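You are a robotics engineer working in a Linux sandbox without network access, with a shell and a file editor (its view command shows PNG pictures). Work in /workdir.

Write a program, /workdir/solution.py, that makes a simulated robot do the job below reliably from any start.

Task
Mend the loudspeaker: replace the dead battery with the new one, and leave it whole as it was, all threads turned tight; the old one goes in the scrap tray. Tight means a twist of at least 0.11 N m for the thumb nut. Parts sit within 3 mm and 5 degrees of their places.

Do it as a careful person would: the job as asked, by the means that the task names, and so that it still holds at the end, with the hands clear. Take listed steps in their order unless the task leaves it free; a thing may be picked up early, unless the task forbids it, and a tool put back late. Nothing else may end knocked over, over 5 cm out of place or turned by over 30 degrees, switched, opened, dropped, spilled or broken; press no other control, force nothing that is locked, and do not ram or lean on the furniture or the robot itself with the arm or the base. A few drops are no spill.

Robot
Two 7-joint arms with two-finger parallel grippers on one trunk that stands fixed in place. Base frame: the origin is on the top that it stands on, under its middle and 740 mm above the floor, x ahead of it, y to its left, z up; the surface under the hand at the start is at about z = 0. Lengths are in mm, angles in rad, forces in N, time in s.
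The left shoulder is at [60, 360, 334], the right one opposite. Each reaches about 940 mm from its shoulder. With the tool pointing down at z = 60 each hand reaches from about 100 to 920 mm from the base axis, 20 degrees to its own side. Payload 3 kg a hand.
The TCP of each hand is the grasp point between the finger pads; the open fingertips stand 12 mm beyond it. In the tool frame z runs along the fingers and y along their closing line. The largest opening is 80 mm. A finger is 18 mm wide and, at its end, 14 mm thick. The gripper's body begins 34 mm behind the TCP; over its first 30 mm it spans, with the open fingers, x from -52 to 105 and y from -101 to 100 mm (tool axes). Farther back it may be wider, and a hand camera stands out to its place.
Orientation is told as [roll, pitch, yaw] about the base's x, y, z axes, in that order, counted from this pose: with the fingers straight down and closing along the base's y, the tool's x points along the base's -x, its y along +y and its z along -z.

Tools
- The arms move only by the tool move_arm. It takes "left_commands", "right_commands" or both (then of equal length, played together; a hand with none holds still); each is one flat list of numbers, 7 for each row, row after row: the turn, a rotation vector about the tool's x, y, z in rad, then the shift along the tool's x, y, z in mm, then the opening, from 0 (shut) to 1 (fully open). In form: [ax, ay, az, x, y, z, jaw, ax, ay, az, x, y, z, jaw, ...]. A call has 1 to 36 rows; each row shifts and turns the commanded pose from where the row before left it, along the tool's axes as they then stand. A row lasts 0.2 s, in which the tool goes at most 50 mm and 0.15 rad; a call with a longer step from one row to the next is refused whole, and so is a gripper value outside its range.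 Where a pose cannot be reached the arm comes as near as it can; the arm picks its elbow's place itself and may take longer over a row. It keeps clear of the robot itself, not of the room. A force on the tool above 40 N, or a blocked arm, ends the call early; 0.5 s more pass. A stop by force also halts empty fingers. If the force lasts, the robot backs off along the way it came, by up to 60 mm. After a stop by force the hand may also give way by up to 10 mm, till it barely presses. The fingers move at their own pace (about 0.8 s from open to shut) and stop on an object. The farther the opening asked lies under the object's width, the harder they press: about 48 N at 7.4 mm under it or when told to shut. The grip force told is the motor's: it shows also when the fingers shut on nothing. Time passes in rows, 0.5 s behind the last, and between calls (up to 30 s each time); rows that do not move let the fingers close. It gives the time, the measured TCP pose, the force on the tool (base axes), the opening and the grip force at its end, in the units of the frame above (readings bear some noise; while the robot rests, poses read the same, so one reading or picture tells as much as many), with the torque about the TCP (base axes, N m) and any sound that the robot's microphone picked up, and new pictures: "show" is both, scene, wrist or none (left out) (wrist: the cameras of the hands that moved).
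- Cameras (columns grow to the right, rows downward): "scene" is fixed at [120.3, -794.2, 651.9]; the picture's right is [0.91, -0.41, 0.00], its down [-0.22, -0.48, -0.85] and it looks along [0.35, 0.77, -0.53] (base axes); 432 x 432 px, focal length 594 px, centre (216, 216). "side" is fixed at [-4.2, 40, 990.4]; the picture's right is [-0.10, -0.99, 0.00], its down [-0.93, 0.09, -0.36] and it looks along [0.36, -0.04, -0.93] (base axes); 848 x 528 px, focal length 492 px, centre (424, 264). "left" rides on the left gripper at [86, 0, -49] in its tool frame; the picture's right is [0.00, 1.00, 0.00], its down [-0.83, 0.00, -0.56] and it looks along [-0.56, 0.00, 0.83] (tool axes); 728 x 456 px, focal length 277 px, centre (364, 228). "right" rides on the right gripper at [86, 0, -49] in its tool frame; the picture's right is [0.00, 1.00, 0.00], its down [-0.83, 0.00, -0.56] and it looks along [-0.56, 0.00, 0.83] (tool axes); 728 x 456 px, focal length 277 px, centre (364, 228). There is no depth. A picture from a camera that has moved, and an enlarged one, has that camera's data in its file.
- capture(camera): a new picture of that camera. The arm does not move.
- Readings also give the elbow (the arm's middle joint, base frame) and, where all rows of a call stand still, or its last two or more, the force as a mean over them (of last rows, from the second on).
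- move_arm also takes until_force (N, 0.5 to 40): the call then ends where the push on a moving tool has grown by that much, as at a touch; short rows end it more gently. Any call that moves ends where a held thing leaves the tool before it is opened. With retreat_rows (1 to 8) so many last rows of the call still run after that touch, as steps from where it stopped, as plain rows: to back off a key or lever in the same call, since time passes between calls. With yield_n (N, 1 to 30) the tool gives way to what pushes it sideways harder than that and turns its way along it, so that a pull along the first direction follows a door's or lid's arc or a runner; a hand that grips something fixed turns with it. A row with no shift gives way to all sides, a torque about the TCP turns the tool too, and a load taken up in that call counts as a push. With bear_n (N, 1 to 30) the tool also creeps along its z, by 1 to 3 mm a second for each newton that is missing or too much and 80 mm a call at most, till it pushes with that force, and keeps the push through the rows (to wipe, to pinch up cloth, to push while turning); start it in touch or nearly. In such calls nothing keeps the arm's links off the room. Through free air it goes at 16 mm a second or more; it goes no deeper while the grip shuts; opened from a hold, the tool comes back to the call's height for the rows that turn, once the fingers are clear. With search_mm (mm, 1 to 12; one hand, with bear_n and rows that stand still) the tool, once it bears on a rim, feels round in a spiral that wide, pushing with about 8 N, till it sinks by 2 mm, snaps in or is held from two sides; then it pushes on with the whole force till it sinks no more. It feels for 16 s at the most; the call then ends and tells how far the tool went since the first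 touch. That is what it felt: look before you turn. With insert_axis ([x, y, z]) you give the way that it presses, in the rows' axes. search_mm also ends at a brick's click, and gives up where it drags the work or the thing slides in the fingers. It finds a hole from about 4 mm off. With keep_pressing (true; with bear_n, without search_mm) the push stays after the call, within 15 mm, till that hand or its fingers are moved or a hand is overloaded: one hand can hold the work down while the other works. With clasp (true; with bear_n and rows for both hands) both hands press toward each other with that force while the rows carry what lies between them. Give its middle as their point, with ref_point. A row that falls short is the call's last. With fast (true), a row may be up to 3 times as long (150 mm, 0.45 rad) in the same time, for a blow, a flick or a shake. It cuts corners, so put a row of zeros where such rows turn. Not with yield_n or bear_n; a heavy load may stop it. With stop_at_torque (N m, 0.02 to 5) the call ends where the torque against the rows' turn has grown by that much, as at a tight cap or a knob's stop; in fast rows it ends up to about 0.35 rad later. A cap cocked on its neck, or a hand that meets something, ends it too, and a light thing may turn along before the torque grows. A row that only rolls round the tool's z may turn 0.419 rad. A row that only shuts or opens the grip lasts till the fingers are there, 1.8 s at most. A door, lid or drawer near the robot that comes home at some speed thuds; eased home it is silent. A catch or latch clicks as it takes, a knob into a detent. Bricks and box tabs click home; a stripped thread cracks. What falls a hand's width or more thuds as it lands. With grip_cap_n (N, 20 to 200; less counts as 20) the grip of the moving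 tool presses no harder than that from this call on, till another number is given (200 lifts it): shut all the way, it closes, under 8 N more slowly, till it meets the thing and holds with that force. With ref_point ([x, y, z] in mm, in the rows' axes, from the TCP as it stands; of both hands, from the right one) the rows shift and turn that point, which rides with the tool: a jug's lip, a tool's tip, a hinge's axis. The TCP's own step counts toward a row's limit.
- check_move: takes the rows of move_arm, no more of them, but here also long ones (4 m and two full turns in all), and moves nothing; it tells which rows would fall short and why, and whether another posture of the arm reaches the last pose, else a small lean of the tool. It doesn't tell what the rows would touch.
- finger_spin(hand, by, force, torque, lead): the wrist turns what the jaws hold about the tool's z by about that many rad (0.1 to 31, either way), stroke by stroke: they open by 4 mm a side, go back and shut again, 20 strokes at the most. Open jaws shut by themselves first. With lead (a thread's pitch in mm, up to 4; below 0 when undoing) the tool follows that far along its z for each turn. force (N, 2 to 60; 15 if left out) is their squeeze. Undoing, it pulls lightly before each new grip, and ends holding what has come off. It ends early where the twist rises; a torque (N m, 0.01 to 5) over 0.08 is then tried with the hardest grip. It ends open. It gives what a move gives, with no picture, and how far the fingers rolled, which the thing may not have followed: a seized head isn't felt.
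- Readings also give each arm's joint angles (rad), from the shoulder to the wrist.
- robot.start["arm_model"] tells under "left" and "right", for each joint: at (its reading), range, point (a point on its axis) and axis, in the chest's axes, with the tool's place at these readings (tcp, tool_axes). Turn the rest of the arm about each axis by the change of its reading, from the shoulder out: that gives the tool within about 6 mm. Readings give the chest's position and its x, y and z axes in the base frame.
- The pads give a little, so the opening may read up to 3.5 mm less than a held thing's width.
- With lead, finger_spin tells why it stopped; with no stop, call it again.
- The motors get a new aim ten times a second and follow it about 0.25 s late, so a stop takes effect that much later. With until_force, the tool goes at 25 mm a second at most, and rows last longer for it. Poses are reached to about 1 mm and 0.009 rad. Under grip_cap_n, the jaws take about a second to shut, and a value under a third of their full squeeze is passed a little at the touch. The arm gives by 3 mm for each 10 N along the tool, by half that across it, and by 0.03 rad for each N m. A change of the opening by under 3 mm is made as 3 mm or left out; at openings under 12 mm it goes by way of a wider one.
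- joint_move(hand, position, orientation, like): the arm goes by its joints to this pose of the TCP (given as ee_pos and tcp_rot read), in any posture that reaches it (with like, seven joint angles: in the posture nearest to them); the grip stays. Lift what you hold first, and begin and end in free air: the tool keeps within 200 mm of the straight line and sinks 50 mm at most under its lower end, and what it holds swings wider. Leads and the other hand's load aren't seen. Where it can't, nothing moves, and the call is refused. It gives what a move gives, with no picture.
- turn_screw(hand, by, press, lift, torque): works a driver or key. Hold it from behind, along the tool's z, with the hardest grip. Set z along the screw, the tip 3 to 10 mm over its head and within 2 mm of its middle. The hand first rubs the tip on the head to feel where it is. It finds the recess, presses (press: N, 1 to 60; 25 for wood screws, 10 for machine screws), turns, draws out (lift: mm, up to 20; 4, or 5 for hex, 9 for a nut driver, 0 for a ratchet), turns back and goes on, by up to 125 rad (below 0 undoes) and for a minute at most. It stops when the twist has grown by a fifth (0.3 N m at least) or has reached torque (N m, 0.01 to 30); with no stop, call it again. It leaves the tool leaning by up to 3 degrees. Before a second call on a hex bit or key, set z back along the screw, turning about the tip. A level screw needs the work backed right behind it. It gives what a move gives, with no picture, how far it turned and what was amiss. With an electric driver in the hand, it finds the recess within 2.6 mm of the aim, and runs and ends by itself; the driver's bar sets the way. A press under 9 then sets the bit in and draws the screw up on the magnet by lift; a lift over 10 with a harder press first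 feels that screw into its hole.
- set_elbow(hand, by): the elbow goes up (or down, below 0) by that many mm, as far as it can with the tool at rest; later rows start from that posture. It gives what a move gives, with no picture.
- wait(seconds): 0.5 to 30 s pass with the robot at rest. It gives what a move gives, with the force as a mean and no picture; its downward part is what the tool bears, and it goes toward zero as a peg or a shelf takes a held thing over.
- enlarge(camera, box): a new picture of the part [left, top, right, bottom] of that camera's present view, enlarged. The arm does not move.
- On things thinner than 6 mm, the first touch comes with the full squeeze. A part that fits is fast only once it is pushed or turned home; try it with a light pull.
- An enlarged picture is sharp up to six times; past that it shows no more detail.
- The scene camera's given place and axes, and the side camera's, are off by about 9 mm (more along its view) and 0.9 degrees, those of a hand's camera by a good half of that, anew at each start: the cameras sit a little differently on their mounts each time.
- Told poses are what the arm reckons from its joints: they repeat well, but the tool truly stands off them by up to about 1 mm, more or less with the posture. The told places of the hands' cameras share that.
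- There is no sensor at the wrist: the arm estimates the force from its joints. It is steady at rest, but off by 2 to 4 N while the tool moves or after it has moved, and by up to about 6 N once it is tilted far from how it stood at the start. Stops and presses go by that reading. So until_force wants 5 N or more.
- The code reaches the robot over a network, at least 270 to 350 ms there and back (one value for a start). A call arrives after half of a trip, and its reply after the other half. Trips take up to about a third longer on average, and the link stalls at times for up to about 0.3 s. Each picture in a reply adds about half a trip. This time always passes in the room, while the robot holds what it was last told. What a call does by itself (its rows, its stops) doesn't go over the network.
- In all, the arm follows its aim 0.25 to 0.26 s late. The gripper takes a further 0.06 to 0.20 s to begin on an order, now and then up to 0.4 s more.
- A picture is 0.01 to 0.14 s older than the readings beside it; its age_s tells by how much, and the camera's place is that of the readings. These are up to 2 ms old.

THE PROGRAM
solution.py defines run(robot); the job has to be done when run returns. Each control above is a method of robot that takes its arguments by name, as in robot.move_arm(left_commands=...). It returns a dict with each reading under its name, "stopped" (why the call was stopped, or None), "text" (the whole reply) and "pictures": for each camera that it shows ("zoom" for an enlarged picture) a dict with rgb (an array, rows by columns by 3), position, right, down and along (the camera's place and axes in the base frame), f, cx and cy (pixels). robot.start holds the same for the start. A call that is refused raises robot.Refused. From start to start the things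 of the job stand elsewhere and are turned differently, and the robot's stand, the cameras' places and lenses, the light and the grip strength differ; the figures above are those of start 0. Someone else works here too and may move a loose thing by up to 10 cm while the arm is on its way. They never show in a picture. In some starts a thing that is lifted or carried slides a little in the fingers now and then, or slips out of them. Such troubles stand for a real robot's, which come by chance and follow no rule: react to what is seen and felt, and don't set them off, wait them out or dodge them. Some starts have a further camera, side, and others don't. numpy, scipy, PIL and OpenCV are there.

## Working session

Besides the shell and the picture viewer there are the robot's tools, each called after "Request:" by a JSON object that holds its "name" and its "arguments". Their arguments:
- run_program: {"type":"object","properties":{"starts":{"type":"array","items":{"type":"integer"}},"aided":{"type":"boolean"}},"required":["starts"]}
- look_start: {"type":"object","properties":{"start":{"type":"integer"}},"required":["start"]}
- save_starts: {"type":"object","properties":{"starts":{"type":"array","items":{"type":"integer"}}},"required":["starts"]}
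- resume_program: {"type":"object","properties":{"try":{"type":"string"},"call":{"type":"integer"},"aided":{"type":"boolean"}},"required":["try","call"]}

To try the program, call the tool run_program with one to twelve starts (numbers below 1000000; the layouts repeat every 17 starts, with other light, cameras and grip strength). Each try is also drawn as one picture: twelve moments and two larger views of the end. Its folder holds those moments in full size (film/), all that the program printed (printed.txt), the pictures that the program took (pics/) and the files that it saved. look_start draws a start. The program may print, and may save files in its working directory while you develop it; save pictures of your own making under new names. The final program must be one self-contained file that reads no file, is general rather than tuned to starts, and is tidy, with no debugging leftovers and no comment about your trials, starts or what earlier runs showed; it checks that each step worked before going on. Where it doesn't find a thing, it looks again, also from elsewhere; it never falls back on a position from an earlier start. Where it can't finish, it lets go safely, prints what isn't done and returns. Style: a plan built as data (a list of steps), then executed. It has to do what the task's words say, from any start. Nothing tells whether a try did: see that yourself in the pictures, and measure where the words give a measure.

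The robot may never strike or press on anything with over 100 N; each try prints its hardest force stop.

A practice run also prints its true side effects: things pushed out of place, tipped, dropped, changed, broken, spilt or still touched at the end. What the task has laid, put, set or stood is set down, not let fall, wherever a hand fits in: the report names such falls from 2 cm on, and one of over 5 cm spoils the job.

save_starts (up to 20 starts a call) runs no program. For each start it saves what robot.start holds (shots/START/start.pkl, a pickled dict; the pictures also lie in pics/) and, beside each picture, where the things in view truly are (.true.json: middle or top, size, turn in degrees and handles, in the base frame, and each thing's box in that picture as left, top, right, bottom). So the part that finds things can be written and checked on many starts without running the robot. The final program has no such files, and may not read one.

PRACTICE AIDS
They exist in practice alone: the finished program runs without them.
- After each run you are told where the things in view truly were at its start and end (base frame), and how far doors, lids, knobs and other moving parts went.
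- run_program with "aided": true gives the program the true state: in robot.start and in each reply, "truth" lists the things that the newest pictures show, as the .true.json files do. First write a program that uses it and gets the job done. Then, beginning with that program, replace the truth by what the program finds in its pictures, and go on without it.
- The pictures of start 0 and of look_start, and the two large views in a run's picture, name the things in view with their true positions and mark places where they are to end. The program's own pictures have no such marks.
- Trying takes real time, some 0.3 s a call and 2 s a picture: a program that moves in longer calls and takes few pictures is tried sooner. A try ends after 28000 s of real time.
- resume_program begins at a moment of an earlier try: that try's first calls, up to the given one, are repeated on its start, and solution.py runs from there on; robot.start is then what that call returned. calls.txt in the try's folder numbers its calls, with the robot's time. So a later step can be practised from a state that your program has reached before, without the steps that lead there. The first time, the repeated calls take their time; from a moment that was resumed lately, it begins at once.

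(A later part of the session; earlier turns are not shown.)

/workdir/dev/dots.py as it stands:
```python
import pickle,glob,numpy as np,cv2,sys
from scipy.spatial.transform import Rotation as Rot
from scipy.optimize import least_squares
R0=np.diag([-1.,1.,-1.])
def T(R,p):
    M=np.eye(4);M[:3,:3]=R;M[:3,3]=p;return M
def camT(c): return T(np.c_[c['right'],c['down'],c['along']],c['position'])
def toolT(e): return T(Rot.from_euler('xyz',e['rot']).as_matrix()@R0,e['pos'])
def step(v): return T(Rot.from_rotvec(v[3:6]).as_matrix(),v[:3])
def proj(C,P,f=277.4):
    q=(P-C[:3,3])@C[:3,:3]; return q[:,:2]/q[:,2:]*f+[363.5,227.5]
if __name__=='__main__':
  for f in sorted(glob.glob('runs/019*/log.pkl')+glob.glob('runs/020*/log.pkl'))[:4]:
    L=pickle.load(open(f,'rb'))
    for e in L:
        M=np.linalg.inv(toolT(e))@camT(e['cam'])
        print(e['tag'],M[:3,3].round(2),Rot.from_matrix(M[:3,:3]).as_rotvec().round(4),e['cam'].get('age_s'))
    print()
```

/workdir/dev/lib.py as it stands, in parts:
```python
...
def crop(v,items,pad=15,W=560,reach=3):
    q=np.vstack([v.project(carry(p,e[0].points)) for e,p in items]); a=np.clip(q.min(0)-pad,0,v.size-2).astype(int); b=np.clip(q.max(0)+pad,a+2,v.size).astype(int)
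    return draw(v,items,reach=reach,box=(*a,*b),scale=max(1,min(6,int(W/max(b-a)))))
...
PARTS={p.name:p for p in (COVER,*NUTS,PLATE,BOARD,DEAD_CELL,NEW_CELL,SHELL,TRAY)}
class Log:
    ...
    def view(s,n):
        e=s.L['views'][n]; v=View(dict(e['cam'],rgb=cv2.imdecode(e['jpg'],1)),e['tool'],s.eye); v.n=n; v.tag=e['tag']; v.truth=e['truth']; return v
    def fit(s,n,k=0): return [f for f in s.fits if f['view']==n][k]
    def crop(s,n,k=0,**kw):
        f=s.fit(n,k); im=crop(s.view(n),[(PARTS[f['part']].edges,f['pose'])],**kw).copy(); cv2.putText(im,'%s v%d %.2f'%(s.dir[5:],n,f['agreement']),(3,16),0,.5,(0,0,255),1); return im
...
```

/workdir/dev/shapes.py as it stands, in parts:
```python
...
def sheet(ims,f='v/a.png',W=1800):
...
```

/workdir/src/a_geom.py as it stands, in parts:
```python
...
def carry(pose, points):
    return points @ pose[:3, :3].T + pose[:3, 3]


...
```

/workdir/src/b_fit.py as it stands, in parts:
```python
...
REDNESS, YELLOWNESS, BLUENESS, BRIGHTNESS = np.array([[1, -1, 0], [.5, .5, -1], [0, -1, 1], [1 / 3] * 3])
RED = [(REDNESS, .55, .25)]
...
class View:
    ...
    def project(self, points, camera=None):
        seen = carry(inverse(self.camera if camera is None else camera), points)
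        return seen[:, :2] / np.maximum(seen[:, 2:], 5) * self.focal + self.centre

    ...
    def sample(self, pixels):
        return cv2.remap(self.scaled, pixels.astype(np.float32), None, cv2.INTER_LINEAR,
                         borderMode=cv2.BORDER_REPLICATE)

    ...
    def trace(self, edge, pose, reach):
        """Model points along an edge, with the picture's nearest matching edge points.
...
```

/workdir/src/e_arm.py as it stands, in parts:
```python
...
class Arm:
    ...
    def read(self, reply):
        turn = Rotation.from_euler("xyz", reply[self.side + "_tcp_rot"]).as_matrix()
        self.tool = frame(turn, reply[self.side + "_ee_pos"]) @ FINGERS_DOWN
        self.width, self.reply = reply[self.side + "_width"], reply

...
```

```bash
cd /workdir && grep -v 'stroke' runs/022*/out.txt | sed -n '95,260p' | cut -c1-210; grep -m3 -o "stopped in row.*" runs/022*/calls.txt | head; head -5 runs/022*/calls.txt | cut -c1-300
```

```text
#72 t167 remove>lay_aside>lower (205.0 35.6 26.0 | 89.9 t0.4) d[-0.0, 0.6, 4.7] F[-1.1, 1.4, -1.0] Tz0.02 w57.4 stopped in row 22 (right hand): the force on the tool changed by as much as was asked; the command
     gap -0.3
#73 t168 remove>lay_aside>let_go (204.9 35.6 25.9 | 89.9 t0.4) d[-0.1, 0.0, -0.1] F[-1.1, 1.6, -0.9] Tz0.01 w67.4
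#74 t171 remove>lay_aside>look (205.6 36.5 85.7 | 89.9 t0.3) d[0.6, 0.9, -0.3] F[0.4, 0.6, 0.1] Tz-0.03 w67.4
     fit v17 cover (205.1 35.6 0.0 | -90.4 t0.0) -> (205.0 35.8 -0.0 | -90.2 t0.0) a0.87 TRUE [205.0, 35.0] -90.0 0 z0.0
== unscrew the right nut
#75 t176 remove>survey>look_from>look (303.2 -86.6 380.8 | 90.2 t17.3) d[0.5, 0.7, 0.8] F[-0.8, -2.2, -0.5] Tz0.03 w80.0
     spot v18 scrap tray (368.4 -154.1 -0.0 | 76.5 t0.0)
     spot v18 new battery (200.9 -103.4 -0.0 | 119.0 t0.0)
     spot v18 cover (205.9 35.3 -0.0 | -90.1 t0.0)
#76 t181 remove>unscrew>inspect_speaker>look_from>look (317.7 30.4 111.6 | 89.8 t0.1) d[-0.0, -0.3, -0.2] F[-0.1, 1.1, 0.8] Tz-0.01 w80.0
     fit v19 driver plate (317.7 30.7 30.8 | -90.2 t0.0) -> (318.3 30.6 30.8 | -90.0 t0.0) a0.92 TRUE [318.0, 30.0] -90.0 0 z31.0
#77 t186 remove>unscrew>look_from>look (318.6 -27.6 91.2 | -34.5 t0.3) d[0.3, -0.2, 0.2] F[0.3, -1.4, -1.9] Tz0.15 w27.4
#78 t189 remove>unscrew (318.8 -27.6 60.9 | -34.8 t0.1) d[0.5, -0.2, -0.1] F[0.9, -2.8, -1.1] Tz0.07 w27.4
#106 t264 remove>unscrew>look (318.1 -28.2 65.4 | -130.6 t0.0) d[-0.2, -0.8, -0.3] F[0.7, 1.0, -1.3] Tz0.01 w16.3
#107 t266 remove>unscrew>look (318.1 -28.3 68.6 | -130.6 t0.0) d[-0.2, -0.9, -0.6] F[0.3, 0.3, -2.0] Tz-0.12 w16.3
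     fit v22 driver plate (318.3 30.6 30.8 | -90.0 t0.0) -> (318.3 29.6 31.3 | -89.7 t0.2) a0.88 TRUE [318.0, 30.0] -90.0 0 z31.0
     fit v21 driver plate (318.3 30.6 30.8 | -90.0 t0.0) -> (318.2 29.7 30.9 | -89.7 t0.2) a0.85 TRUE [318.0, 30.0] -90.0 0 z31.0
     fit v21 right nut (318.3 -27.4 51.4 | -90.0 t0.0) -> (319.1 -27.6 51.4 | -87.0 t0.0) a0.78 TRUE [318.0, -28.0] 120.0 0 z51.0
     fit v22 right nut (319.1 -27.7 54.6 | -87.0 t0.0) -> (318.8 -28.0 54.4 | -86.9 t1.9) a0.84 TRUE [318.0, -28.0] 120.0 0 z54.0
#108 t270 remove>lay_aside>lower>look_from>look (382.7 214.7 67.9 | -133.4 t0.2) d[-1.3, 0.2, -1.1] F[1.6, 1.1, -1.7] Tz0.02 w16.3
     fit v23 right nut (383.4 214.9 53.7 | -89.7 t2.1) -> (383.3 214.8 53.7 | -89.6 t2.8) a0.77 TRUE [383.0, 215.0] 117.0 0 z54.0
#109 t276 remove>lay_aside>lower (383.6 215.2 14.3 | -133.4 t0.8) d[-0.5, 0.8, 5.3] F[-0.3, 0.8, 0.2] Tz-0.02 w16.3 stopped in row 22 (right hand): the force on the tool changed by as much as was asked; the com
     gap 0.3
#110 t277 remove>lay_aside>let_go (383.7 215.2 14.2 | -133.4 t0.8) d[0.1, 0.0, -0.1] F[-0.1, 0.9, -0.4] Tz-0.01 w26.4
#111 t278 remove>lay_aside>look (383.7 215.2 74.3 | -133.4 t0.8) d[0.1, 0.0, 0.0] F[0.2, 0.7, 0.9] Tz-0.10 w26.4
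     fit v24 right nut (384.6 215.8 0.0 | -89.8 t0.0) -> (384.0 216.0 0.0 | -89.8 t0.0) a0.73 TRUE [384.0, 215.0] 118.0 0 z0.0
== unscrew the left nut
#112 t287 remove>survey>look_from>look (304.2 -87.3 379.4 | 90.2 t17.3) d[0.9, 0.1, -0.6] F[1.8, -0.9, 0.6] Tz-0.06 w79.5
     spot v25 scrap tray (365.8 -153.7 -0.0 | 76.8 t0.0)
     spot v25 new battery (200.1 -103.8 -0.0 | 119.0 t0.0)
     spot v25 cover (205.1 35.0 -0.0 | -90.1 t0.0)
     spot v25 right nut (384.1 214.9 -0.0 | 0.0 t0.0)
#113 t292 remove>unscrew>inspect_speaker>look_from>look (318.0 30.6 111.9 | 90.1 t0.3) d[-0.3, 0.0, 0.1] F[2.6, 0.3, -0.7] Tz-0.03 w79.5
     fit v26 driver plate (318.3 30.6 30.8 | -90.0 t0.0) -> (318.1 30.1 30.8 | -89.7 t0.0) a0.95 TRUE [318.0, 30.0] -90.0 0 z31.0
#114 t297 remove>unscrew>look_from>look (318.1 87.8 90.9 | -27.0 t0.1) d[0.3, -0.3, -0.1] F[0.0, -0.3, -0.7] Tz-0.02 w26.9
#115 t299 remove>unscrew (318.9 88.0 61.5 | -27.0 t0.1) d[1.1, -0.1, 0.5] F[0.3, -2.0, 0.1] Tz0.08 w26.9
#143 t374 remove>unscrew>look (317.6 87.9 65.3 | -122.7 t0.1) d[-0.2, -0.2, -0.4] F[1.7, 0.7, -0.6] Tz0.02 w16.8
#144 t376 remove>unscrew>look (317.7 87.8 68.1 | -122.7 t0.1) d[-0.1, -0.3, -1.1] F[1.0, 1.0, -2.2] Tz-0.04 w16.8
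     fit v29 driver plate (318.1 30.1 30.8 | -89.7 t0.0) -> (318.4 30.5 30.6 | -89.6 t0.2) a0.43 TRUE [318.0, 30.0] -89.0 0 z31.0
     fit v28 driver plate (318.1 30.1 30.8 | -89.7 t0.0) -> (318.5 30.7 30.8 | -89.5 t0.2) a0.44 TRUE [318.0, 30.0] -89.0 0 z31.0
     fit v28 left nut (317.8 88.1 51.4 | -89.7 t0.0) -> (318.0 87.9 51.4 | -89.5 t0.0) a0.60 TRUE [317.0, 88.0] 117.0 0 z51.0
     fit v29 left nut (318.1 87.8 54.2 | -89.5 t0.0) -> (317.8 87.6 54.0 | -89.5 t2.2) a0.74 TRUE [317.0, 88.0] 117.0 0 z54.0
#145 t379 remove>lay_aside>lower>look_from>look (323.5 229.2 68.0 | -122.7 t0.1) d[-1.1, -0.8, -0.9] F[0.7, -0.6, 0.1] Tz-0.01 w16.8
     fit v30 left nut (323.6 229.0 53.9 | -89.5 t2.2) -> (323.5 228.8 53.8 | -89.4 t2.5) a0.75 TRUE [323.0, 229.0] 117.0 0 z54.0
#146 t385 remove>lay_aside>lower (323.9 231.0 14.0 | -122.7 t0.4) d[-0.8, 0.9, 4.9] F[0.4, -1.6, -0.3] Tz0.08 w16.8 stopped in row 22 (right hand): the force on the tool changed by as much as was asked; the com
     gap -0.1
#147 t386 remove>lay_aside>let_go (323.9 231.0 14.0 | -122.7 t0.4) d[0.0, 0.0, 0.0] F[0.5, -1.3, -0.8] Tz0.08 w26.9
#148 t388 remove>lay_aside>look (323.5 230.2 74.0 | -122.7 t0.5) d[-0.4, -0.8, 0.0] F[0.3, 0.6, -2.9] Tz-0.14 w26.9
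     fit v31 left nut (324.2 230.9 0.0 | -89.5 t0.0) -> (323.8 231.2 0.0 | -90.7 t0.0) a0.90 TRUE [324.0, 231.0] 117.0 0 z0.0
== take out the driver plate
#149 t396 remove>survey>look_from>look (305.5 -88.7 379.8 | 90.0 t17.2) d[2.4, -0.8, -0.2] F[-1.2, -1.2, 0.1] Tz0.02 w80.0
#150 t397 remove>survey>look_from>look (305.6 -88.6 379.7 | 90.2 t17.3) d[2.5, -0.7, -0.3] F[-1.2, -1.2, 0.1] Tz0.03 w80.0
     spot v32 scrap tray (368.8 -154.4 -0.0 | 77.4 t0.0)
     spot v32 new battery (200.8 -103.5 -0.0 | 119.1 t0.0)
     spot v32 cover (205.8 34.7 -0.0 | -90.0 t0.0)
     spot v32 right nut (384.7 214.6 -0.0 | 0.0 t0.0)
     spot v32 left nut (324.3 229.6 -0.0 | 180.0 t0.0)
#151 t402 remove>take_out>inspect_speaker>look_from>look (318.5 30.6 112.3 | 90.2 t0.3) d[0.4, 0.5, 0.5] F[2.6, -0.5, 0.3] Tz-0.06 w80.0
     fit v33 driver plate (318.1 30.1 30.8 | -89.7 t0.0) -> (318.2 30.5 30.8 | -89.4 t0.0) a0.97 TRUE [318.0, 30.0] -89.0 0 z31.0
#152 t406 remove>take_out>grasp (318.1 31.2 51.9 | 90.7 t0.2) d[-0.1, 0.7, 0.1] F[1.0, 0.3, 0.3] Tz-0.03 w56.0
#153 t408 remove>take_out>grasp>look (318.0 31.1 51.9 | 90.7 t0.2) d[-0.2, 0.6, 0.1] F[1.1, 0.4, 0.2] Tz-0.03 w45.4
     fit v34 driver plate (318.2 30.5 30.8 | -89.4 t0.0) -> (317.8 30.7 30.8 | -89.3 t0.0) a0.95 TRUE [318.0, 30.0] -89.0 0 z30.0
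     fit v34 driver plate (317.8 30.7 30.8 | -89.3 t0.0) -> (317.9 30.7 31.0 | -89.4 t0.1) a0.98 TRUE [318.0, 30.0] -89.0 0 z30.0
#154 t414 remove>lay_aside>lower>look_from>look (324.5 350.3 76.8 | 90.7 t0.3) d[-0.7, -0.1, 0.7] F[0.1, 1.1, -2.0] Tz0.09 w45.4
     fit v35 driver plate (324.3 349.9 55.9 | -89.4 t0.0) -> (324.3 349.9 55.9 | -89.4 t0.0) a0.89 TRUE [325.0, 350.0] -89.0 0 z55.0
#155 t419 remove>lay_aside>lower (324.7 351.3 21.4 | 90.7 t0.2) d[-0.5, 1.0, 5.3] F[2.3, -0.1, -1.2] Tz-0.03 w45.4 stopped in row 22 (right hand): the force on the tool changed by as much as was asked; the comm
     gap 0.3
#156 t420 remove>lay_aside>let_go (324.2 350.7 21.6 | 90.7 t0.2) d[-0.5, -0.6, 0.2] F[1.1, 0.2, -1.5] Tz0.00 w55.4
#157 t422 remove>lay_aside>look (324.3 350.9 82.1 | 90.7 t0.2) d[-0.4, -0.4, 0.7] F[0.4, 0.3, -0.3] Tz-0.13 w55.4
     fit v36 driver plate (324.5 351.0 0.0 | -89.4 t0.0) -> (324.8 351.3 0.0 | -89.4 t0.0) a0.99 TRUE [325.0, 351.0] -89.0 0 z0.0
== take out the board
#158 t429 remove>survey>look_from>look (302.1 -89.1 378.7 | 89.9 t17.0) d[-1.1, -1.6, -1.3] F[2.7, -1.6, -0.5] Tz-0.09 w80.0
     spot v37 scrap tray (366.5 -153.4 -0.0 | 77.0 t0.0)
     spot v37 new battery (201.1 -103.1 -0.0 | 118.9 t0.0)
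     spot v37 cover (205.8 35.4 -0.0 | -90.0 t0.0)
     spot v37 right nut (384.7 215.4 0.0 | 0.0 t0.0)
     spot v37 left nut (324.4 230.5 0.0 | 180.0 t0.0)
     spot v37 driver plate (325.3 351.9 -0.0 | -89.3 t0.0)
#159 t436 remove>take_out>inspect_speaker>look_from>look (317.7 29.2 104.5 | 0.7 t0.2) d[-0.5, -1.3, 0.5] F[0.0, -0.7, 0.3] Tz-0.03 w80.0
     fit v38 board (318.2 30.5 29.0 | -89.4 t0.0) -> (318.4 31.1 29.0 | -89.1 t0.0) a0.79 TRUE [318.0, 30.0] -89.0 0 z29.0
#160 t441 remove>take_out>grasp (317.9 31.3 44.1 | 0.7 t0.3) d[-0.5, 0.2, 0.1] F[0.2, -0.4, 1.4] Tz-0.04 w21.9
#161 t442 remove>take_out>grasp>look (317.5 31.4 44.3 | 0.6 t0.3) d[-0.9, 0.3, 0.3] F[-1.1, -0.4, 0.9] Tz-0.09 w10.7
     fit v39 board (318.4 31.1 29.0 | -89.1 t0.0) -> (318.6 31.3 29.0 | -89.0 t0.0) a0.33 TRUE [318.0, 31.0] -89.0 0 z29.0
     fit v39 board (318.6 31.3 29.0 | -89.0 t0.0) -> (318.8 30.9 28.4 | -88.3 t1.3) a0.35 TRUE [318.0, 31.0] -89.0 0 z29.0
#162 t446 remove>lay_aside>lower>look_from>look (428.8 34.5 69.9 | 0.7 t0.3) d[-0.1, -0.6, -0.4] F[1.5, -2.9, 0.1] Tz0.02 w10.7
     fit v40 board (430.1 33.9 54.0 | -88.3 t1.2) -> (430.1 34.1 54.1 | -88.8 t1.2) a0.52 TRUE [430.0, 34.0] -89.0 0 z55.0
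#163 t452 remove>lay_aside>lower (429.1 35.7 15.7 | 1.0 t0.4) d[0.2, 0.8, 5.5] F[0.5, 0.0, 1.3] Tz-0.11 w10.7 stopped in row 22 (right hand): the force on the tool changed by as much as was asked; the commanded
     gap 0.5
#164 t453 remove>lay_aside>let_go (429.2 35.6 15.6 | 1.0 t0.4) d[0.1, -0.1, -0.1] F[1.2, 0.1, -0.6] Tz-0.02 w20.6
#165 t454 remove>lay_aside>look (428.7 35.0 75.0 | 1.0 t0.4) d[-0.4, -0.7, -0.7] F[-0.3, -1.6, -1.1] Tz-0.08 w20.6
     fit v41 board (430.2 35.8 0.0 | -89.1 t0.0) -> (430.1 35.1 -0.0 | -88.9 t0.0) a0.86 TRUE [430.0, 35.0] -89.0 0 z0.0
== put the dead battery in the scrap tray
#166 t461 scrap>find>look_from>look (366.7 -185.8 319.3 | 90.1 t17.2) d[0.2, -0.4, -0.7] F[1.7, -0.4, 0.3] Tz-0.08 w79.7
     spot v42 scrap tray (368.1 -156.3 -0.0 | 77.4 t0.0)
#167 t465 scrap>take_out>inspect_speaker>look_from>look (318.1 31.1 95.2 | 90.8 t0.2) d[-0.3, 0.0, -0.1] F[0.1, -0.1, 1.5] Tz-0.05 w79.7
     fit v43 dead battery (318.4 31.1 18.0 | -89.1 t0.0) -> (318.1 34.2 18.0 | -89.2 t0.0) a0.71 TRUE [318.0, 30.0] -89.0 0 z18.0
#168 t470 scrap>take_out>grasp (318.6 34.3 35.0 | 90.7 t0.2) d[0.5, 0.1, -0.3] F[-0.7, -1.2, 2.3] Tz-0.04 w43.7
#169 t471 scrap>take_out>grasp>look (318.7 34.2 35.0 | 90.7 t0.1) d[0.6, -0.0, -0.3] F[0.0, -1.5, 1.3] Tz-0.04 w32.6
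     fit v44 dead battery (318.1 34.2 18.0 | -89.2 t0.0) -> (318.7 30.7 18.0 | -89.7 t0.0) a0.58 TRUE [319.0, 30.0] -89.0 0 z18.0
     fit v44 dead battery (318.7 30.7 18.0 | -89.7 t0.0) -> (318.7 30.2 18.5 | -89.6 t0.7) a0.57 TRUE [319.0, 30.0] -89.0 0 z18.0
#170 t476 scrap>look_from>look (368.0 -152.7 90.7 | 91.0 t0.2) d[-0.1, 0.1, -0.3] F[0.8, -0.6, -1.8] Tz-0.04 w32.6
     fit v45 scrap tray (368.1 -156.3 -0.0 | 77.4 t0.0) -> (367.1 -155.4 0.0 | 76.9 t0.0) a0.80 TRUE [366.0, -155.0] 77.0 0 z0.0
#171 t478 scrap>lower>look_from>look (369.0 -152.9 50.8 | 91.5 t0.2) d[0.9, -0.1, -0.2] F[1.4, -1.1, 0.5] Tz0.03 w32.6
     fit v46 dead battery (369.0 -156.9 34.3 | -88.8 t0.7) -> (369.3 -151.0 34.0 | -88.1 t6.9) a0.63 TRUE [369.0, -157.0] -88.0 0 z34.0
#172 t482 scrap>lower (368.3 -160.7 23.2 | 90.4 t6.2) d[0.5, -0.2, 7.2] F[0.7, 1.1, -0.5] Tz0.01 w32.6 stopped in row 15 (right hand): the force on the tool changed by as much as was asked; the commanded pose n
#173 t484 scrap>lower (368.2 -160.8 21.0 | 90.4 t6.2) d[0.4, -0.3, 5.0] F[1.3, 1.1, 0.3] Tz0.03 w32.6 stopped in row 4 (right hand): the force on the tool changed by as much as was asked; the commanded pose now
     gap -0.0
#174 t485 scrap>let_go (368.1 -160.8 21.0 | 90.4 t6.2) d[-0.1, 0.0, 0.0] F[1.0, 0.9, -0.2] Tz0.03 w42.7
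#175 t487 scrap>look_from>look (368.0 -161.4 81.2 | 90.4 t6.2) d[-0.2, -0.6, 0.2] F[1.2, -0.3, -0.7] Tz-0.05 w42.7
     fit v47 dead battery (368.6 -156.6 4.0 | -89.3 t0.0) -> (367.9 -158.8 4.0 | -89.4 t0.0) a0.70 TRUE [368.0, -163.0] -90.0 0 z4.0
== put in the new battery
#176 t493 fit>bring>inspect_speaker>look_from>look (382.1 35.3 114.1 | 1.2 t0.3) d[-1.0, 0.1, 1.1] F[-0.1, -1.8, -0.1] Tz-0.10 w79.7
     fit v48 shell (318.1 34.2 3.0 | -89.2 t0.0) -> (318.2 31.0 3.0 | -89.8 t0.0) a0.67 TRUE [318.0, 30.0] -90.0 0 z3.0
     grip 3 False
#177 t498 fit>bring>fetch>inspect>look_from>look (200.8 -103.2 78.1 | 119.2 t0.2) d[-0.3, -0.1, 0.8] F[3.5, 1.2, 0.4] Tz-0.06 w79.7
     fit v49 new battery (201.1 -103.1 -0.0 | 118.9 t0.0) -> (201.4 -104.3 -0.0 | 117.9 t0.0) a1.00 TRUE [201.0, -104.0] -62.0 0 z0.0
     grip 0 True
#178 t500 fit>bring>fetch>inspect>look_from>look (201.3 -105.0 78.3 | 118.1 t0.2) d[-0.1, -0.7, 1.0] F[2.4, 3.2, 0.1] Tz-0.04 w79.7
     fit v50 new battery (201.4 -104.3 -0.0 | -62.1 t0.0) -> (201.4 -104.7 0.0 | -61.9 t0.0) a1.00 TRUE [201.0, -104.0] -62.0 0 z0.0
     grip 0 True
#179 t505 fit>bring>fetch>grasp (201.1 -104.2 17.7 | 118.0 t0.4) d[-0.3, 0.5, 0.4] F[0.9, -2.4, 0.2] Tz0.06 w43.7
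#180 t507 fit>bring>fetch>grasp>look (200.7 -104.4 16.9 | 118.1 t0.4) d[-0.7, 0.3, -0.4] F[0.9, -2.5, 0.2] Tz-0.03 w0.0
     fit v51 new battery (201.4 -104.7 0.0 | -61.9 t0.0) -> (201.4 -104.7 0.0 | -61.9 t0.0) a0.00
#181 t509 fit>bring>fetch>grasp (200.6 -104.4 16.9 | 118.1 t0.4) d[-0.8, 0.3, -0.4] F[0.9, -2.4, 0.3] Tz-0.03 w43.8
While trying to put in the new battery: the fingers missed the new battery.
#182 t515 fit>bring>inspect_speaker>look_from>look (383.4 30.9 111.6 | 0.3 t0.3) d[0.2, -0.4, -1.4] F[0.0, -3.6, 0.6] Tz0.06 w79.8
     fit v52 shell (318.2 31.0 3.0 | -89.8 t0.0) -> (318.2 30.9 3.0 | -89.7 t0.0) a0.63 TRUE [318.0, 30.0] -90.0 0 z3.0
     grip 0 True
#183 t520 fit>bring>fetch>inspect>look_from>look (200.7 -103.3 77.3 | 117.8 t0.3) d[-0.7, 1.4, -0.0] F[1.9, -1.0, -0.4] Tz-0.02 w79.8
     fit v53 new battery (201.4 -104.7 0.0 | -61.9 t0.0) -> (201.4 -104.7 0.0 | -61.9 t0.0) a0.00
#184 t525 fit>bring>fetch>inspect>find>look_from>look (219.3 -137.2 320.4 | 89.8 t17.1) d[-0.7, -0.5, 0.4] F[-0.9, -2.0, 1.0] Tz0.04 w79.8
     spot v54 new battery (167.6 -169.2 -0.0 | -50.6 t0.0)
     grip 2 True
#185 t530 fit>bring>fetch>inspect>look_from>look (159.8 -158.4 241.0 | 129.3 t0.0) d[-0.2, 1.5, 163.7] F[0.9, -1.4, -0.6] Tz0.00 w79.8 right hand out of reach, approached as far as the arm can: row 15 (row 15: 
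     fit v55 new battery (167.6 -169.2 -0.0 | -50.6 t0.0) -> (166.2 -167.3 -0.0 | -50.7 t0.0) a0.80 TRUE [168.0, -169.0] -51.0 0 z0.0
     grip 2 True
#186 t532 fit>bring>fetch>grasp (160.5 -157.7 236.7 | 129.3 t0.5) d[1.9, 0.3, 219.4] F[0.9, -0.8, 0.8] Tz0.06 w43.8 right hand out of reach, approached as far as the arm can: row 2 (row 2: joint 2, 4 at its end
#187 t533 fit>bring>fetch>grasp>look (160.6 -157.8 236.7 | 129.3 t0.5) d[0.1, -0.1, 0.0] F[0.8, -0.7, 0.7] Tz0.06 w0.0
     fit v56 new battery (166.2 -167.3 -0.0 | -50.7 t0.0) -> (166.9 -167.9 -0.0 | -50.6 t0.0) a0.80 TRUE [168.0, -169.0] -51.0 0 z0.0
#188 t535 fit>bring>fetch>grasp (160.6 -157.8 236.6 | 129.3 t0.5) d[0.1, -0.1, -0.1] F[0.9, -0.8, 0.6] Tz0.06 w44.2
While trying to put in the new battery: the fingers missed the new battery.
#189 t539 fit>bring>inspect_speaker>look_from>look (286.4 -51.6 237.4 | 56.6 t0.4) d[-96.8, -82.9, 124.4] F[1.3, -1.5, -2.2] Tz-0.06 w80.0 right hand out of reach, approached as far as the arm can: row 12 (row 
     fit v57 shell (318.2 30.9 3.0 | -89.7 t0.0) -> (317.0 28.9 3.0 | -89.8 t0.0) a0.98 TRUE [318.0, 30.0] -90.0 0 z3.0
     grip 2 True
#190 t544 fit>bring>fetch>inspect>look_from>look (158.1 -157.4 238.7 | 129.5 t0.5) d[-0.5, 0.6, 161.4] F[0.7, -1.2, 1.1] Tz-0.02 w80.0 right hand out of reach, approached as far as the arm can: row 22 (row 22: 
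     fit v58 new battery (166.2 -167.3 -0.0 | -50.7 t0.0) -> (166.3 -167.6 -0.0 | -50.5 t0.0) a0.80 TRUE [168.0, -169.0] -51.0 0 z0.0
     grip 2 True
#191 t546 fit>bring>fetch>grasp (158.9 -156.1 235.2 | 129.4 t0.5) d[0.3, 2.3, 217.9] F[1.6, -1.4, 0.7] Tz0.08 w44.0 right hand out of reach, approached as far as the arm can: row 2 (row 2: joint 2, 4 at its end
#192 t548 fit>bring>fetch>grasp>look (158.9 -156.1 235.3 | 129.4 t0.5) d[0.0, 0.0, 0.1] F[1.7, -1.3, 0.7] Tz0.08 w0.0
     fit v59 new battery (166.3 -167.6 -0.0 | -50.5 t0.0) -> (166.7 -168.0 -0.0 | -50.6 t0.0) a0.79 TRUE [168.0, -169.0] -51.0 0 z0.0
#193 t549 fit>bring>fetch>grasp (158.9 -156.1 235.2 | 129.4 t0.5) d[0.0, 0.0, 0.0] F[1.7, -1.2, 0.6] Tz0.08 w43.5
While trying to put in the new battery: the fingers missed the new battery.
#194 t553 fit>bring>inspect_speaker>look_from>look (285.6 -51.0 235.7 | 56.1 t0.3) d[-96.4, -80.2, 122.7] F[-0.3, -0.6, 0.6] Tz-0.05 w79.5 right hand out of reach, approached as far as the arm can: row 12 (row 
     fit v60 shell (317.0 28.9 3.0 | -89.8 t0.0) -> (316.9 29.5 3.0 | -89.5 t0.0) a0.98 TRUE [318.0, 30.0] -90.0 0 z3.0
     grip 2 True
#195 t559 fit>bring>fetch>inspect>look_from>look (158.8 -157.5 240.8 | 129.9 t0.0) d[0.2, 0.9, 163.5] F[-0.9, -1.1, -1.6] Tz-0.06 w79.5 right hand out of reach, approached as far as the arm can: row 23 (row 23:
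     fit v61 new battery (166.3 -167.6 -0.0 | -50.5 t0.0) -> (165.5 -167.3 -0.0 | -50.5 t0.0) a0.80 TRUE [168.0, -169.0] -51.0 0 z0.0
     grip 2 True
#196 t561 fit>bring>fetch>grasp (159.1 -156.9 236.8 | 129.9 t0.2) d[1.3, 1.1, 219.5] F[-0.7, -0.8, -0.3] Tz-0.03 w43.5 right hand out of reach, approached as far as the arm can: row 2 (row 2: joint 2, 4 at its 
#197 t562 fit>bring>fetch>grasp>look (159.1 -156.9 236.8 | 129.9 t0.2) d[0.0, 0.0, 0.0] F[-0.7, -0.8, -0.4] Tz-0.02 w0.0
     fit v62 new battery (165.5 -167.3 -0.0 | -50.5 t0.0) -> (166.6 -168.0 -0.0 | -51.1 t0.0) a0.79 TRUE [168.0, -169.0] -51.0 0 z0.0
#198 t564 fit>bring>fetch>grasp (159.1 -156.9 236.7 | 129.9 t0.2) d[0.0, 0.0, -0.1] F[-0.8, -0.8, -0.4] Tz-0.02 w44.3
While trying to put in the new battery: the fingers missed the new battery.
#199 t568 fit>bring>inspect_speaker>look_from>look (284.8 -52.1 237.1 | 56.8 t0.1) d[-97.1, -82.2, 124.1] F[-0.9, -2.6, 0.0] Tz-0.08 w80.0 right hand out of reach, approached as far as the arm can: row 12 (row 
     fit v63 shell (316.9 29.5 3.0 | -89.5 t0.0) -> (316.7 28.8 3.0 | -89.7 t0.0) a0.98 TRUE [318.0, 30.0] -90.0 0 z3.0
1 4.9 s move_arm
2 6.3 s move_arm
3 10.7 s move_arm
4 14.5 s move_arm
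5 18.1 s move_arm
```

```bash
cd /workdir && grep -rhoE "stopped in row [0-9]+ .*" runs/0[01]*/printed.txt | sed -E 's/row [0-9]+/row N/' | cut -c1-420 | sort | uniq -c | sort -rn | head -12; grep -hoE "right hand out of reach.*" runs/0*/printed.txt runs/022*/out.txt | cut -c1-300 | sed -E 's/[0-9]+/N/g' | sort | uniq -c | sort -rn | head -5; cat ed.py
```

```text
     10 stopped in row N (right hand): the force on the tool changed by as much as was asked; the commanded pose now lies on the row's line, as far along as the tool got"]
      9 stopped in row N (right hand): the torque grew by the amount asked; the commanded pose is now the measured one']
      1 stopped in row N (right hand): the force on the tool changed by as much as was asked; the commanded pose now lies on the row's line, as far along as the tool got
      1 stopped in row N (left hand): the force on the tool passed its limit at 52 N (the readings are from after the stop); the commanded pose is now the measured one']
      1 stopped in row N (left hand): the force on the tool passed its limit at 52 N (the readings are from after the stop); the commanded pose is now the measured one
      1 stopped in row N (left hand): the force on the tool passed its limit at 43 N (the readings are from after the stop); the commanded pose is now the measured one']
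      1 stopped in row N (left hand): the force on the tool passed its limit at 43 N (the readings are from after the stop); the commanded pose is now the measured one
      1 stopped in row N (left hand): the force on the tool changed by as much as was asked; the commanded pose now lies on the row's line, as far along as the tool got"]
      1 stopped in row N (left hand): the force on the tool changed by as much as was asked; the commanded pose now lies on the row's line, as far along as the tool got
      8 right hand out of reach, approached as far as the arm can: row N (row N: joint N, N at its end (N is at the shoulder); short by N.N mm and N.N rad)
      3 right hand out of reach, approached as far as the arm can: row N (row N: the arm would meet the robot's body; short by N.N mm and N.N rad)
      1 right hand out of reach, approached as far as the arm can: row N (row N: the arm would meet the other arm; short by N.N mm and N.N rad)']
def sub(f,*pairs):
    f='/workdir/src/'+f; s=open(f).read()
    for a,b in zip(pairs[::2],pairs[1::2]):
        assert s.count(a)==1,(s.count(a),a)
        s=s.replace(a,b)
    open(f,'w').write(s)
```

```bash
cd /workdir && cat > dev/t1.py <<'E'
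exec(open('dev/lib.py').read())
L=Log('022')
sheet([L.crop(n,k) for n,k in ((9,0),(16,0),(39,0),(40,0),(43,0),(46,0),(48,0),(23,0))])
E
python dev/t1.py; grep -n "def sheet" -A12 dev/cal.py
```

```text
(no output)
```

View /workdir/v/a.png

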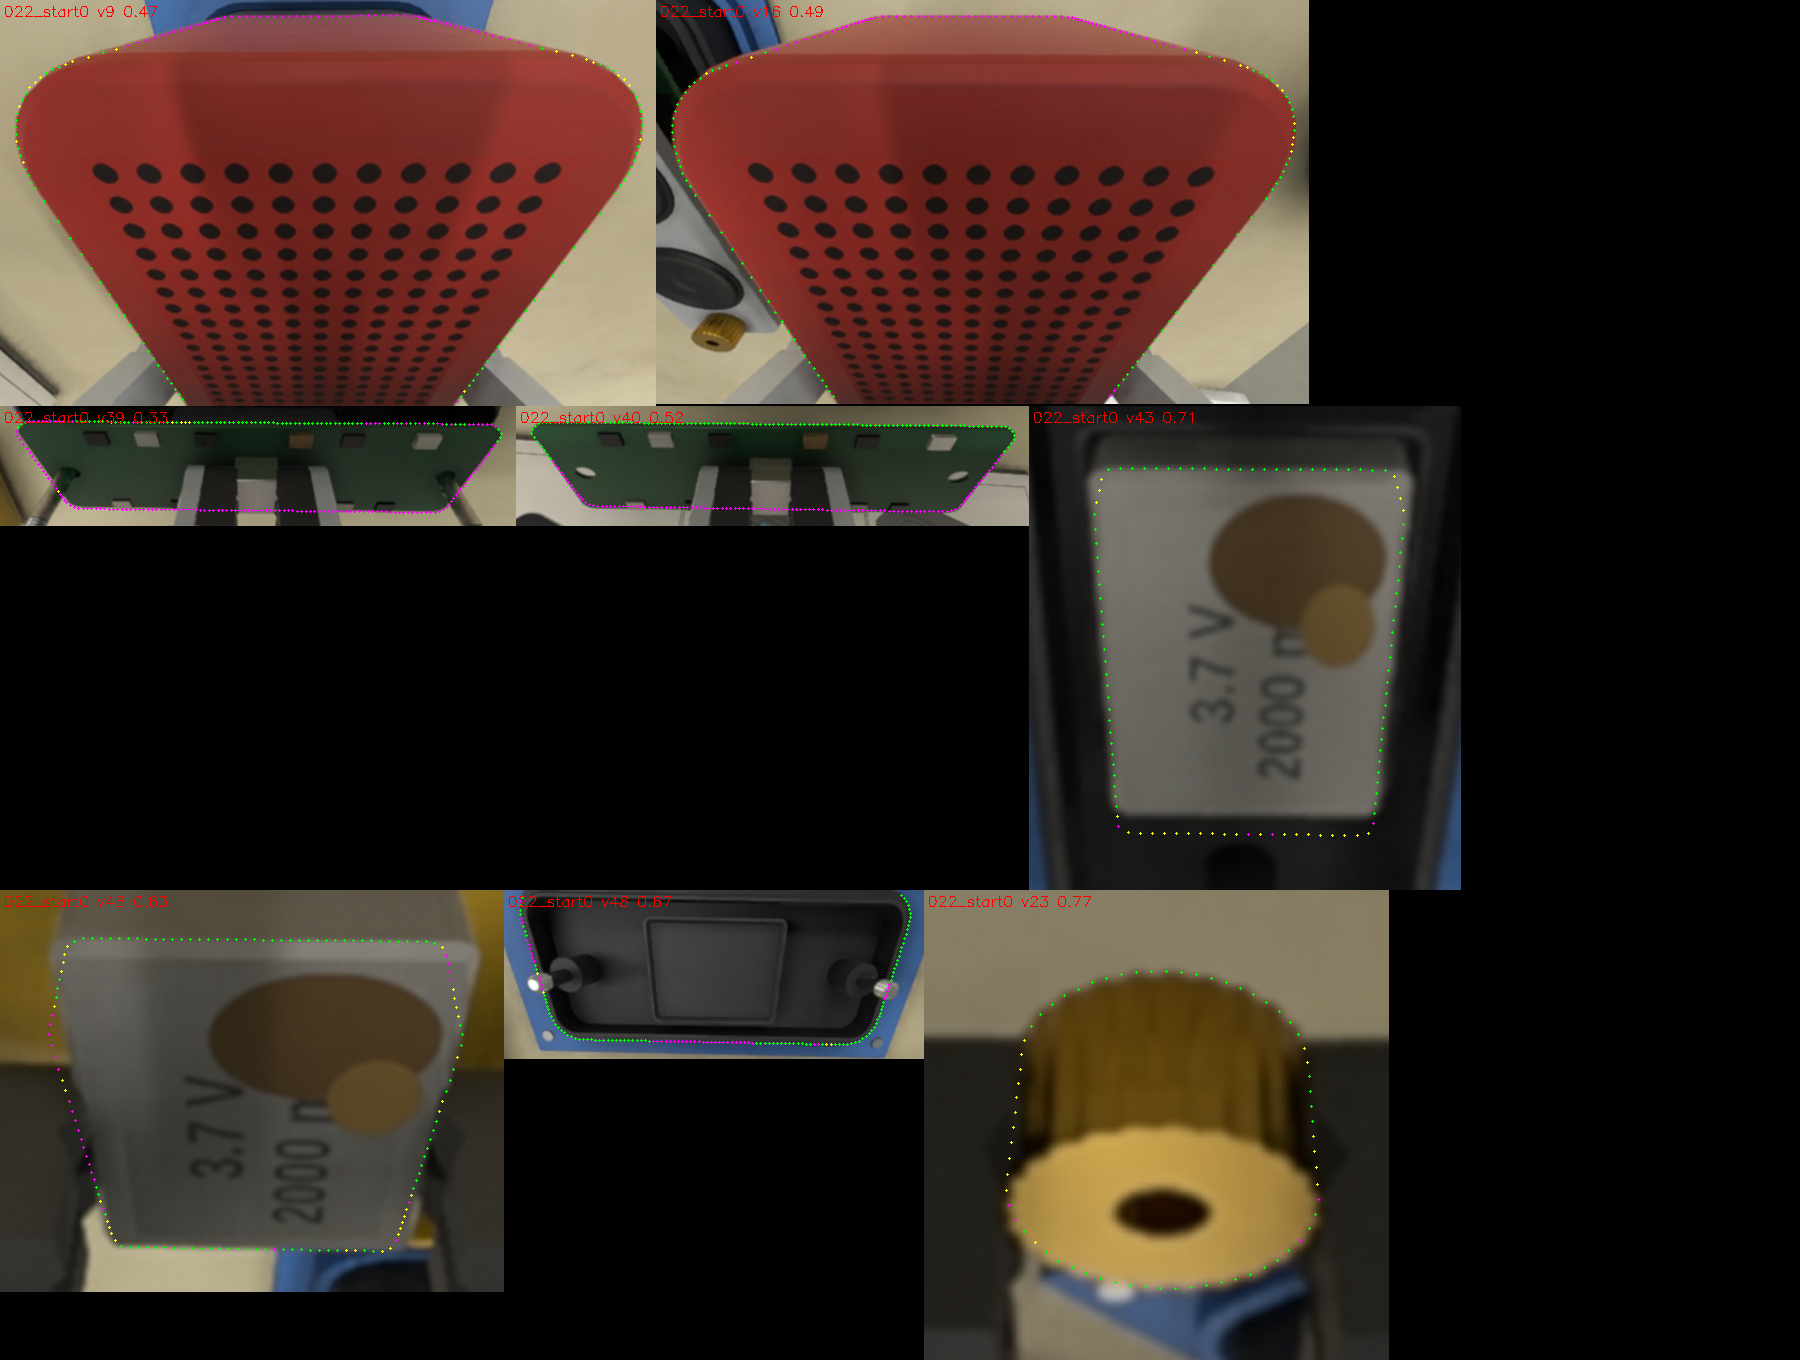

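```bash
cd /workdir && cat > dev/t1.py <<'E'
exec(open('dev/lib.py').read())
L=Log('022')
GREENNESS=np.array([-.5,1,-.5])
def prof(n,k=0,nb=8):
    f=L.fit(n,k); v=L.view(n); e=PARTS[f['part']].edges[0]
    pts,nor,pix,found=v.trace(e,f['pose'],3)
    pin=v.project(carry(f['pose'],pts))
    a=np.log(v.sample((pin-nor*3)[None])[0]); b=np.log(v.sample((pin+nor*3)[None])[0])
    print(n,f['part'],'  RED  YEL  BLU  GRN  BRI   inside | outside')
    for idx in np.array_split(np.arange(len(pts)),nb):
        g=lambda z:' '.join('%5.2f'%np.median(z[idx]@w) for w in (REDNESS,YELLOWNESS,BLUENESS,GREENNESS,BRIGHTNESS))
        print('   ',pin[idx].mean(0).round(),g(a),'|',g(b),'%.1f'%found[idx].mean())
for n in (9,16,38,39,40,41): prof(n)
E
python dev/t1.py
```

```text
9 cover   RED  YEL  BLU  GRN  BRI   inside | outside
    [646. 266.]  0.68  0.30  0.05 -0.37 -0.66 | -0.01 -0.00  0.00 -0.00  0.02 1.0
    [391. 424.]  0.64  0.22  0.10 -0.36 -0.95 | -0.01 -0.16  0.16 -0.06 -0.50 0.9
    [123. 285.]  0.77  0.31  0.07 -0.42 -0.78 |  0.00  0.02 -0.01  0.00 -0.10 1.0
    [108. 131.]  0.61  0.28  0.02 -0.31 -0.61 |  0.01  0.00  0.00 -0.00 -0.05 0.9
    [251.  75.]  0.41  0.01  0.21 -0.31 -0.46 | -0.16 -0.64  0.54 -0.18 -0.42 0.0
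    [374.  66.]  0.37 -0.04  0.22 -0.29 -0.50 | -0.03 -0.31  0.30 -0.14 -0.90 0.0
    [495.  73.]  0.39  0.01  0.18 -0.29 -0.40 | -0.13 -0.58  0.51 -0.17 -0.39 0.0
    [642. 120.]  0.62  0.25  0.03 -0.33 -0.53 |  0.01 -0.01  0.01 -0.01  0.01 0.8
16 cover   RED  YEL  BLU  GRN  BRI   inside | outside
    [652. 266.]  0.79  0.32  0.08 -0.43 -0.87 |  0.01  0.00  0.00 -0.00 -0.29 1.0
    [394. 421.]  0.67  0.23  0.10 -0.38 -0.98 | -0.01 -0.15  0.17 -0.07 -0.35 0.9
    [126. 283.]  0.76  0.29  0.09 -0.43 -0.66 | -0.01 -0.10  0.10 -0.05 -0.78 1.0
    [118. 132.]  0.78  0.33  0.07 -0.43 -0.71 |  0.25  0.07  0.07 -0.23 -1.27 0.8
    [258.  76.]  0.38  0.18  0.01 -0.20 -0.34 |  0.02 -0.02  0.03 -0.03  0.02 0.0
    [381.  68.]  0.39  0.12  0.08 -0.23 -0.36 |  0.01 -0.01  0.02 -0.01 -0.03 0.0
    [500.  77.]  0.36  0.13  0.05 -0.20 -0.34 |  0.01 -0.02  0.03 -0.02  0.02 0.0
    [646. 127.]  0.63  0.27  0.06 -0.34 -0.64 |  0.06  0.02 -0.00 -0.03 -0.21 0.8
38 board   RED  YEL  BLU  GRN  BRI   inside | outside
    [504. 244.] -0.45 -0.14 -0.11  0.29 -1.12 | -0.41 -0.74  0.53 -0.06 -0.64 0.8
    [436. 272.] -0.30 -0.08 -0.09  0.20 -1.17 |  0.00  0.02 -0.02  0.01 -0.22 0.5
    [349. 271.] -0.33 -0.05 -0.11  0.22 -1.19 | -0.01  0.01 -0.01  0.01 -0.14 0.7
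    [265. 265.] -0.34 -0.08 -0.11  0.22 -0.94 | -0.02 -0.02  0.01  0.00 -0.00 0.8
    [241. 209.] -0.49 -0.15 -0.09  0.29 -0.95 | -0.11 -0.24  0.19 -0.05 -1.53 1.0
    [312. 196.] -0.47 -0.14 -0.10  0.29 -1.13 | -0.17 -0.17  0.09  0.04 -2.47 1.0
    [396. 196.] -0.56 -0.14 -0.15  0.35 -1.22 | -0.15 -0.18  0.10  0.03 -2.52 1.0
    [480. 197.] -0.57 -0.13 -0.15  0.36 -1.14 | -0.14 -0.22  0.15 -0.00 -2.27 1.0
39 board   RED  YEL  BLU  GRN  BRI   inside | outside
    [572. 363.] -0.28 -0.09 -0.05  0.16 -1.19 | -0.01  0.00 -0.01  0.01 -0.17 0.1
    [453. 389.] -0.04 -0.12  0.10 -0.03 -1.08 | -0.01 -0.02  0.02 -0.01 -0.23 0.0
    [321. 388.] -0.04 -0.14  0.12 -0.04 -0.98 | -0.01 -0.06  0.05 -0.02 -0.24 0.0
    [196. 376.] -0.14 -0.04 -0.04  0.09 -0.84 | -0.01 -0.02  0.01 -0.00  0.02 0.0
    [166. 306.] -0.34 -0.09 -0.08  0.21 -1.07 | -0.11 -0.06 -0.01  0.02 -2.64 0.4
    [288. 300.] -0.46 -0.11 -0.12  0.29 -1.22 | -0.07 -0.15  0.11 -0.02 -1.70 1.0
    [420. 301.] -0.46 -0.07 -0.16  0.31 -1.51 | -0.07 -0.17  0.14 -0.04 -1.69 0.9
    [553. 302.] -0.36 -0.07 -0.11  0.23 -1.41 | -0.07 -0.19  0.15 -0.04 -2.76 0.5
40 board   RED  YEL  BLU  GRN  BRI   inside | outside
    [571. 363.] -0.26 -0.11 -0.01  0.14 -1.10 | -0.04 -0.13  0.11 -0.03 -0.21 0.1
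    [451. 387.] -0.04 -0.14  0.12 -0.04 -1.04 | -0.04 -0.14  0.12 -0.04 -0.83 0.0
    [320. 385.] -0.04 -0.13  0.12 -0.05 -1.06 | -0.04 -0.14  0.13 -0.05 -0.37 0.0
    [197. 372.] -0.28 -0.10 -0.04  0.16 -0.95 | -0.05 -0.14  0.12 -0.03 -0.07 0.0
    [168. 305.] -0.38 -0.09 -0.12  0.25 -1.08 | -0.01 -0.01  0.00  0.01 -0.11 1.0
    [289. 300.] -0.42 -0.15 -0.07  0.25 -1.11 |  0.01  0.02 -0.02  0.01 -0.43 1.0
    [420. 301.] -0.47 -0.12 -0.11  0.28 -1.41 | -0.00  0.03 -0.03  0.01 -0.65 1.0
    [553. 303.] -0.42 -0.09 -0.13  0.28 -1.33 |  0.00  0.02 -0.02  0.01 -0.40 1.0
41 board   RED  YEL  BLU  GRN  BRI   inside | outside
    [500. 245.] -0.45 -0.09 -0.14  0.29 -1.19 |  0.00  0.02 -0.02  0.01 -0.55 1.0
    [432. 272.] -0.31 -0.08 -0.08  0.19 -1.24 |  0.01  0.03 -0.03  0.01 -0.60 0.5
    [344. 272.] -0.39 -0.07 -0.14  0.26 -1.31 |  0.01  0.04 -0.03  0.01 -0.52 0.6
    [261. 266.] -0.44 -0.09 -0.14  0.29 -1.01 |  0.01  0.03 -0.03  0.01 -0.27 0.8
    [237. 209.] -0.46 -0.12 -0.11  0.28 -0.93 | -0.00  0.01 -0.01  0.01 -0.17 1.0
    [308. 197.] -0.48 -0.12 -0.11  0.30 -1.04 |  0.00  0.02 -0.02  0.01 -0.29 1.0
    [392. 197.] -0.56 -0.12 -0.16  0.36 -1.13 |  0.00  0.01 -0.01  0.01 -0.32 1.0
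    [477. 198.] -0.57 -0.12 -0.16  0.36 -1.05 |  0.00  0.02 -0.02  0.01 -0.27 1.0
```

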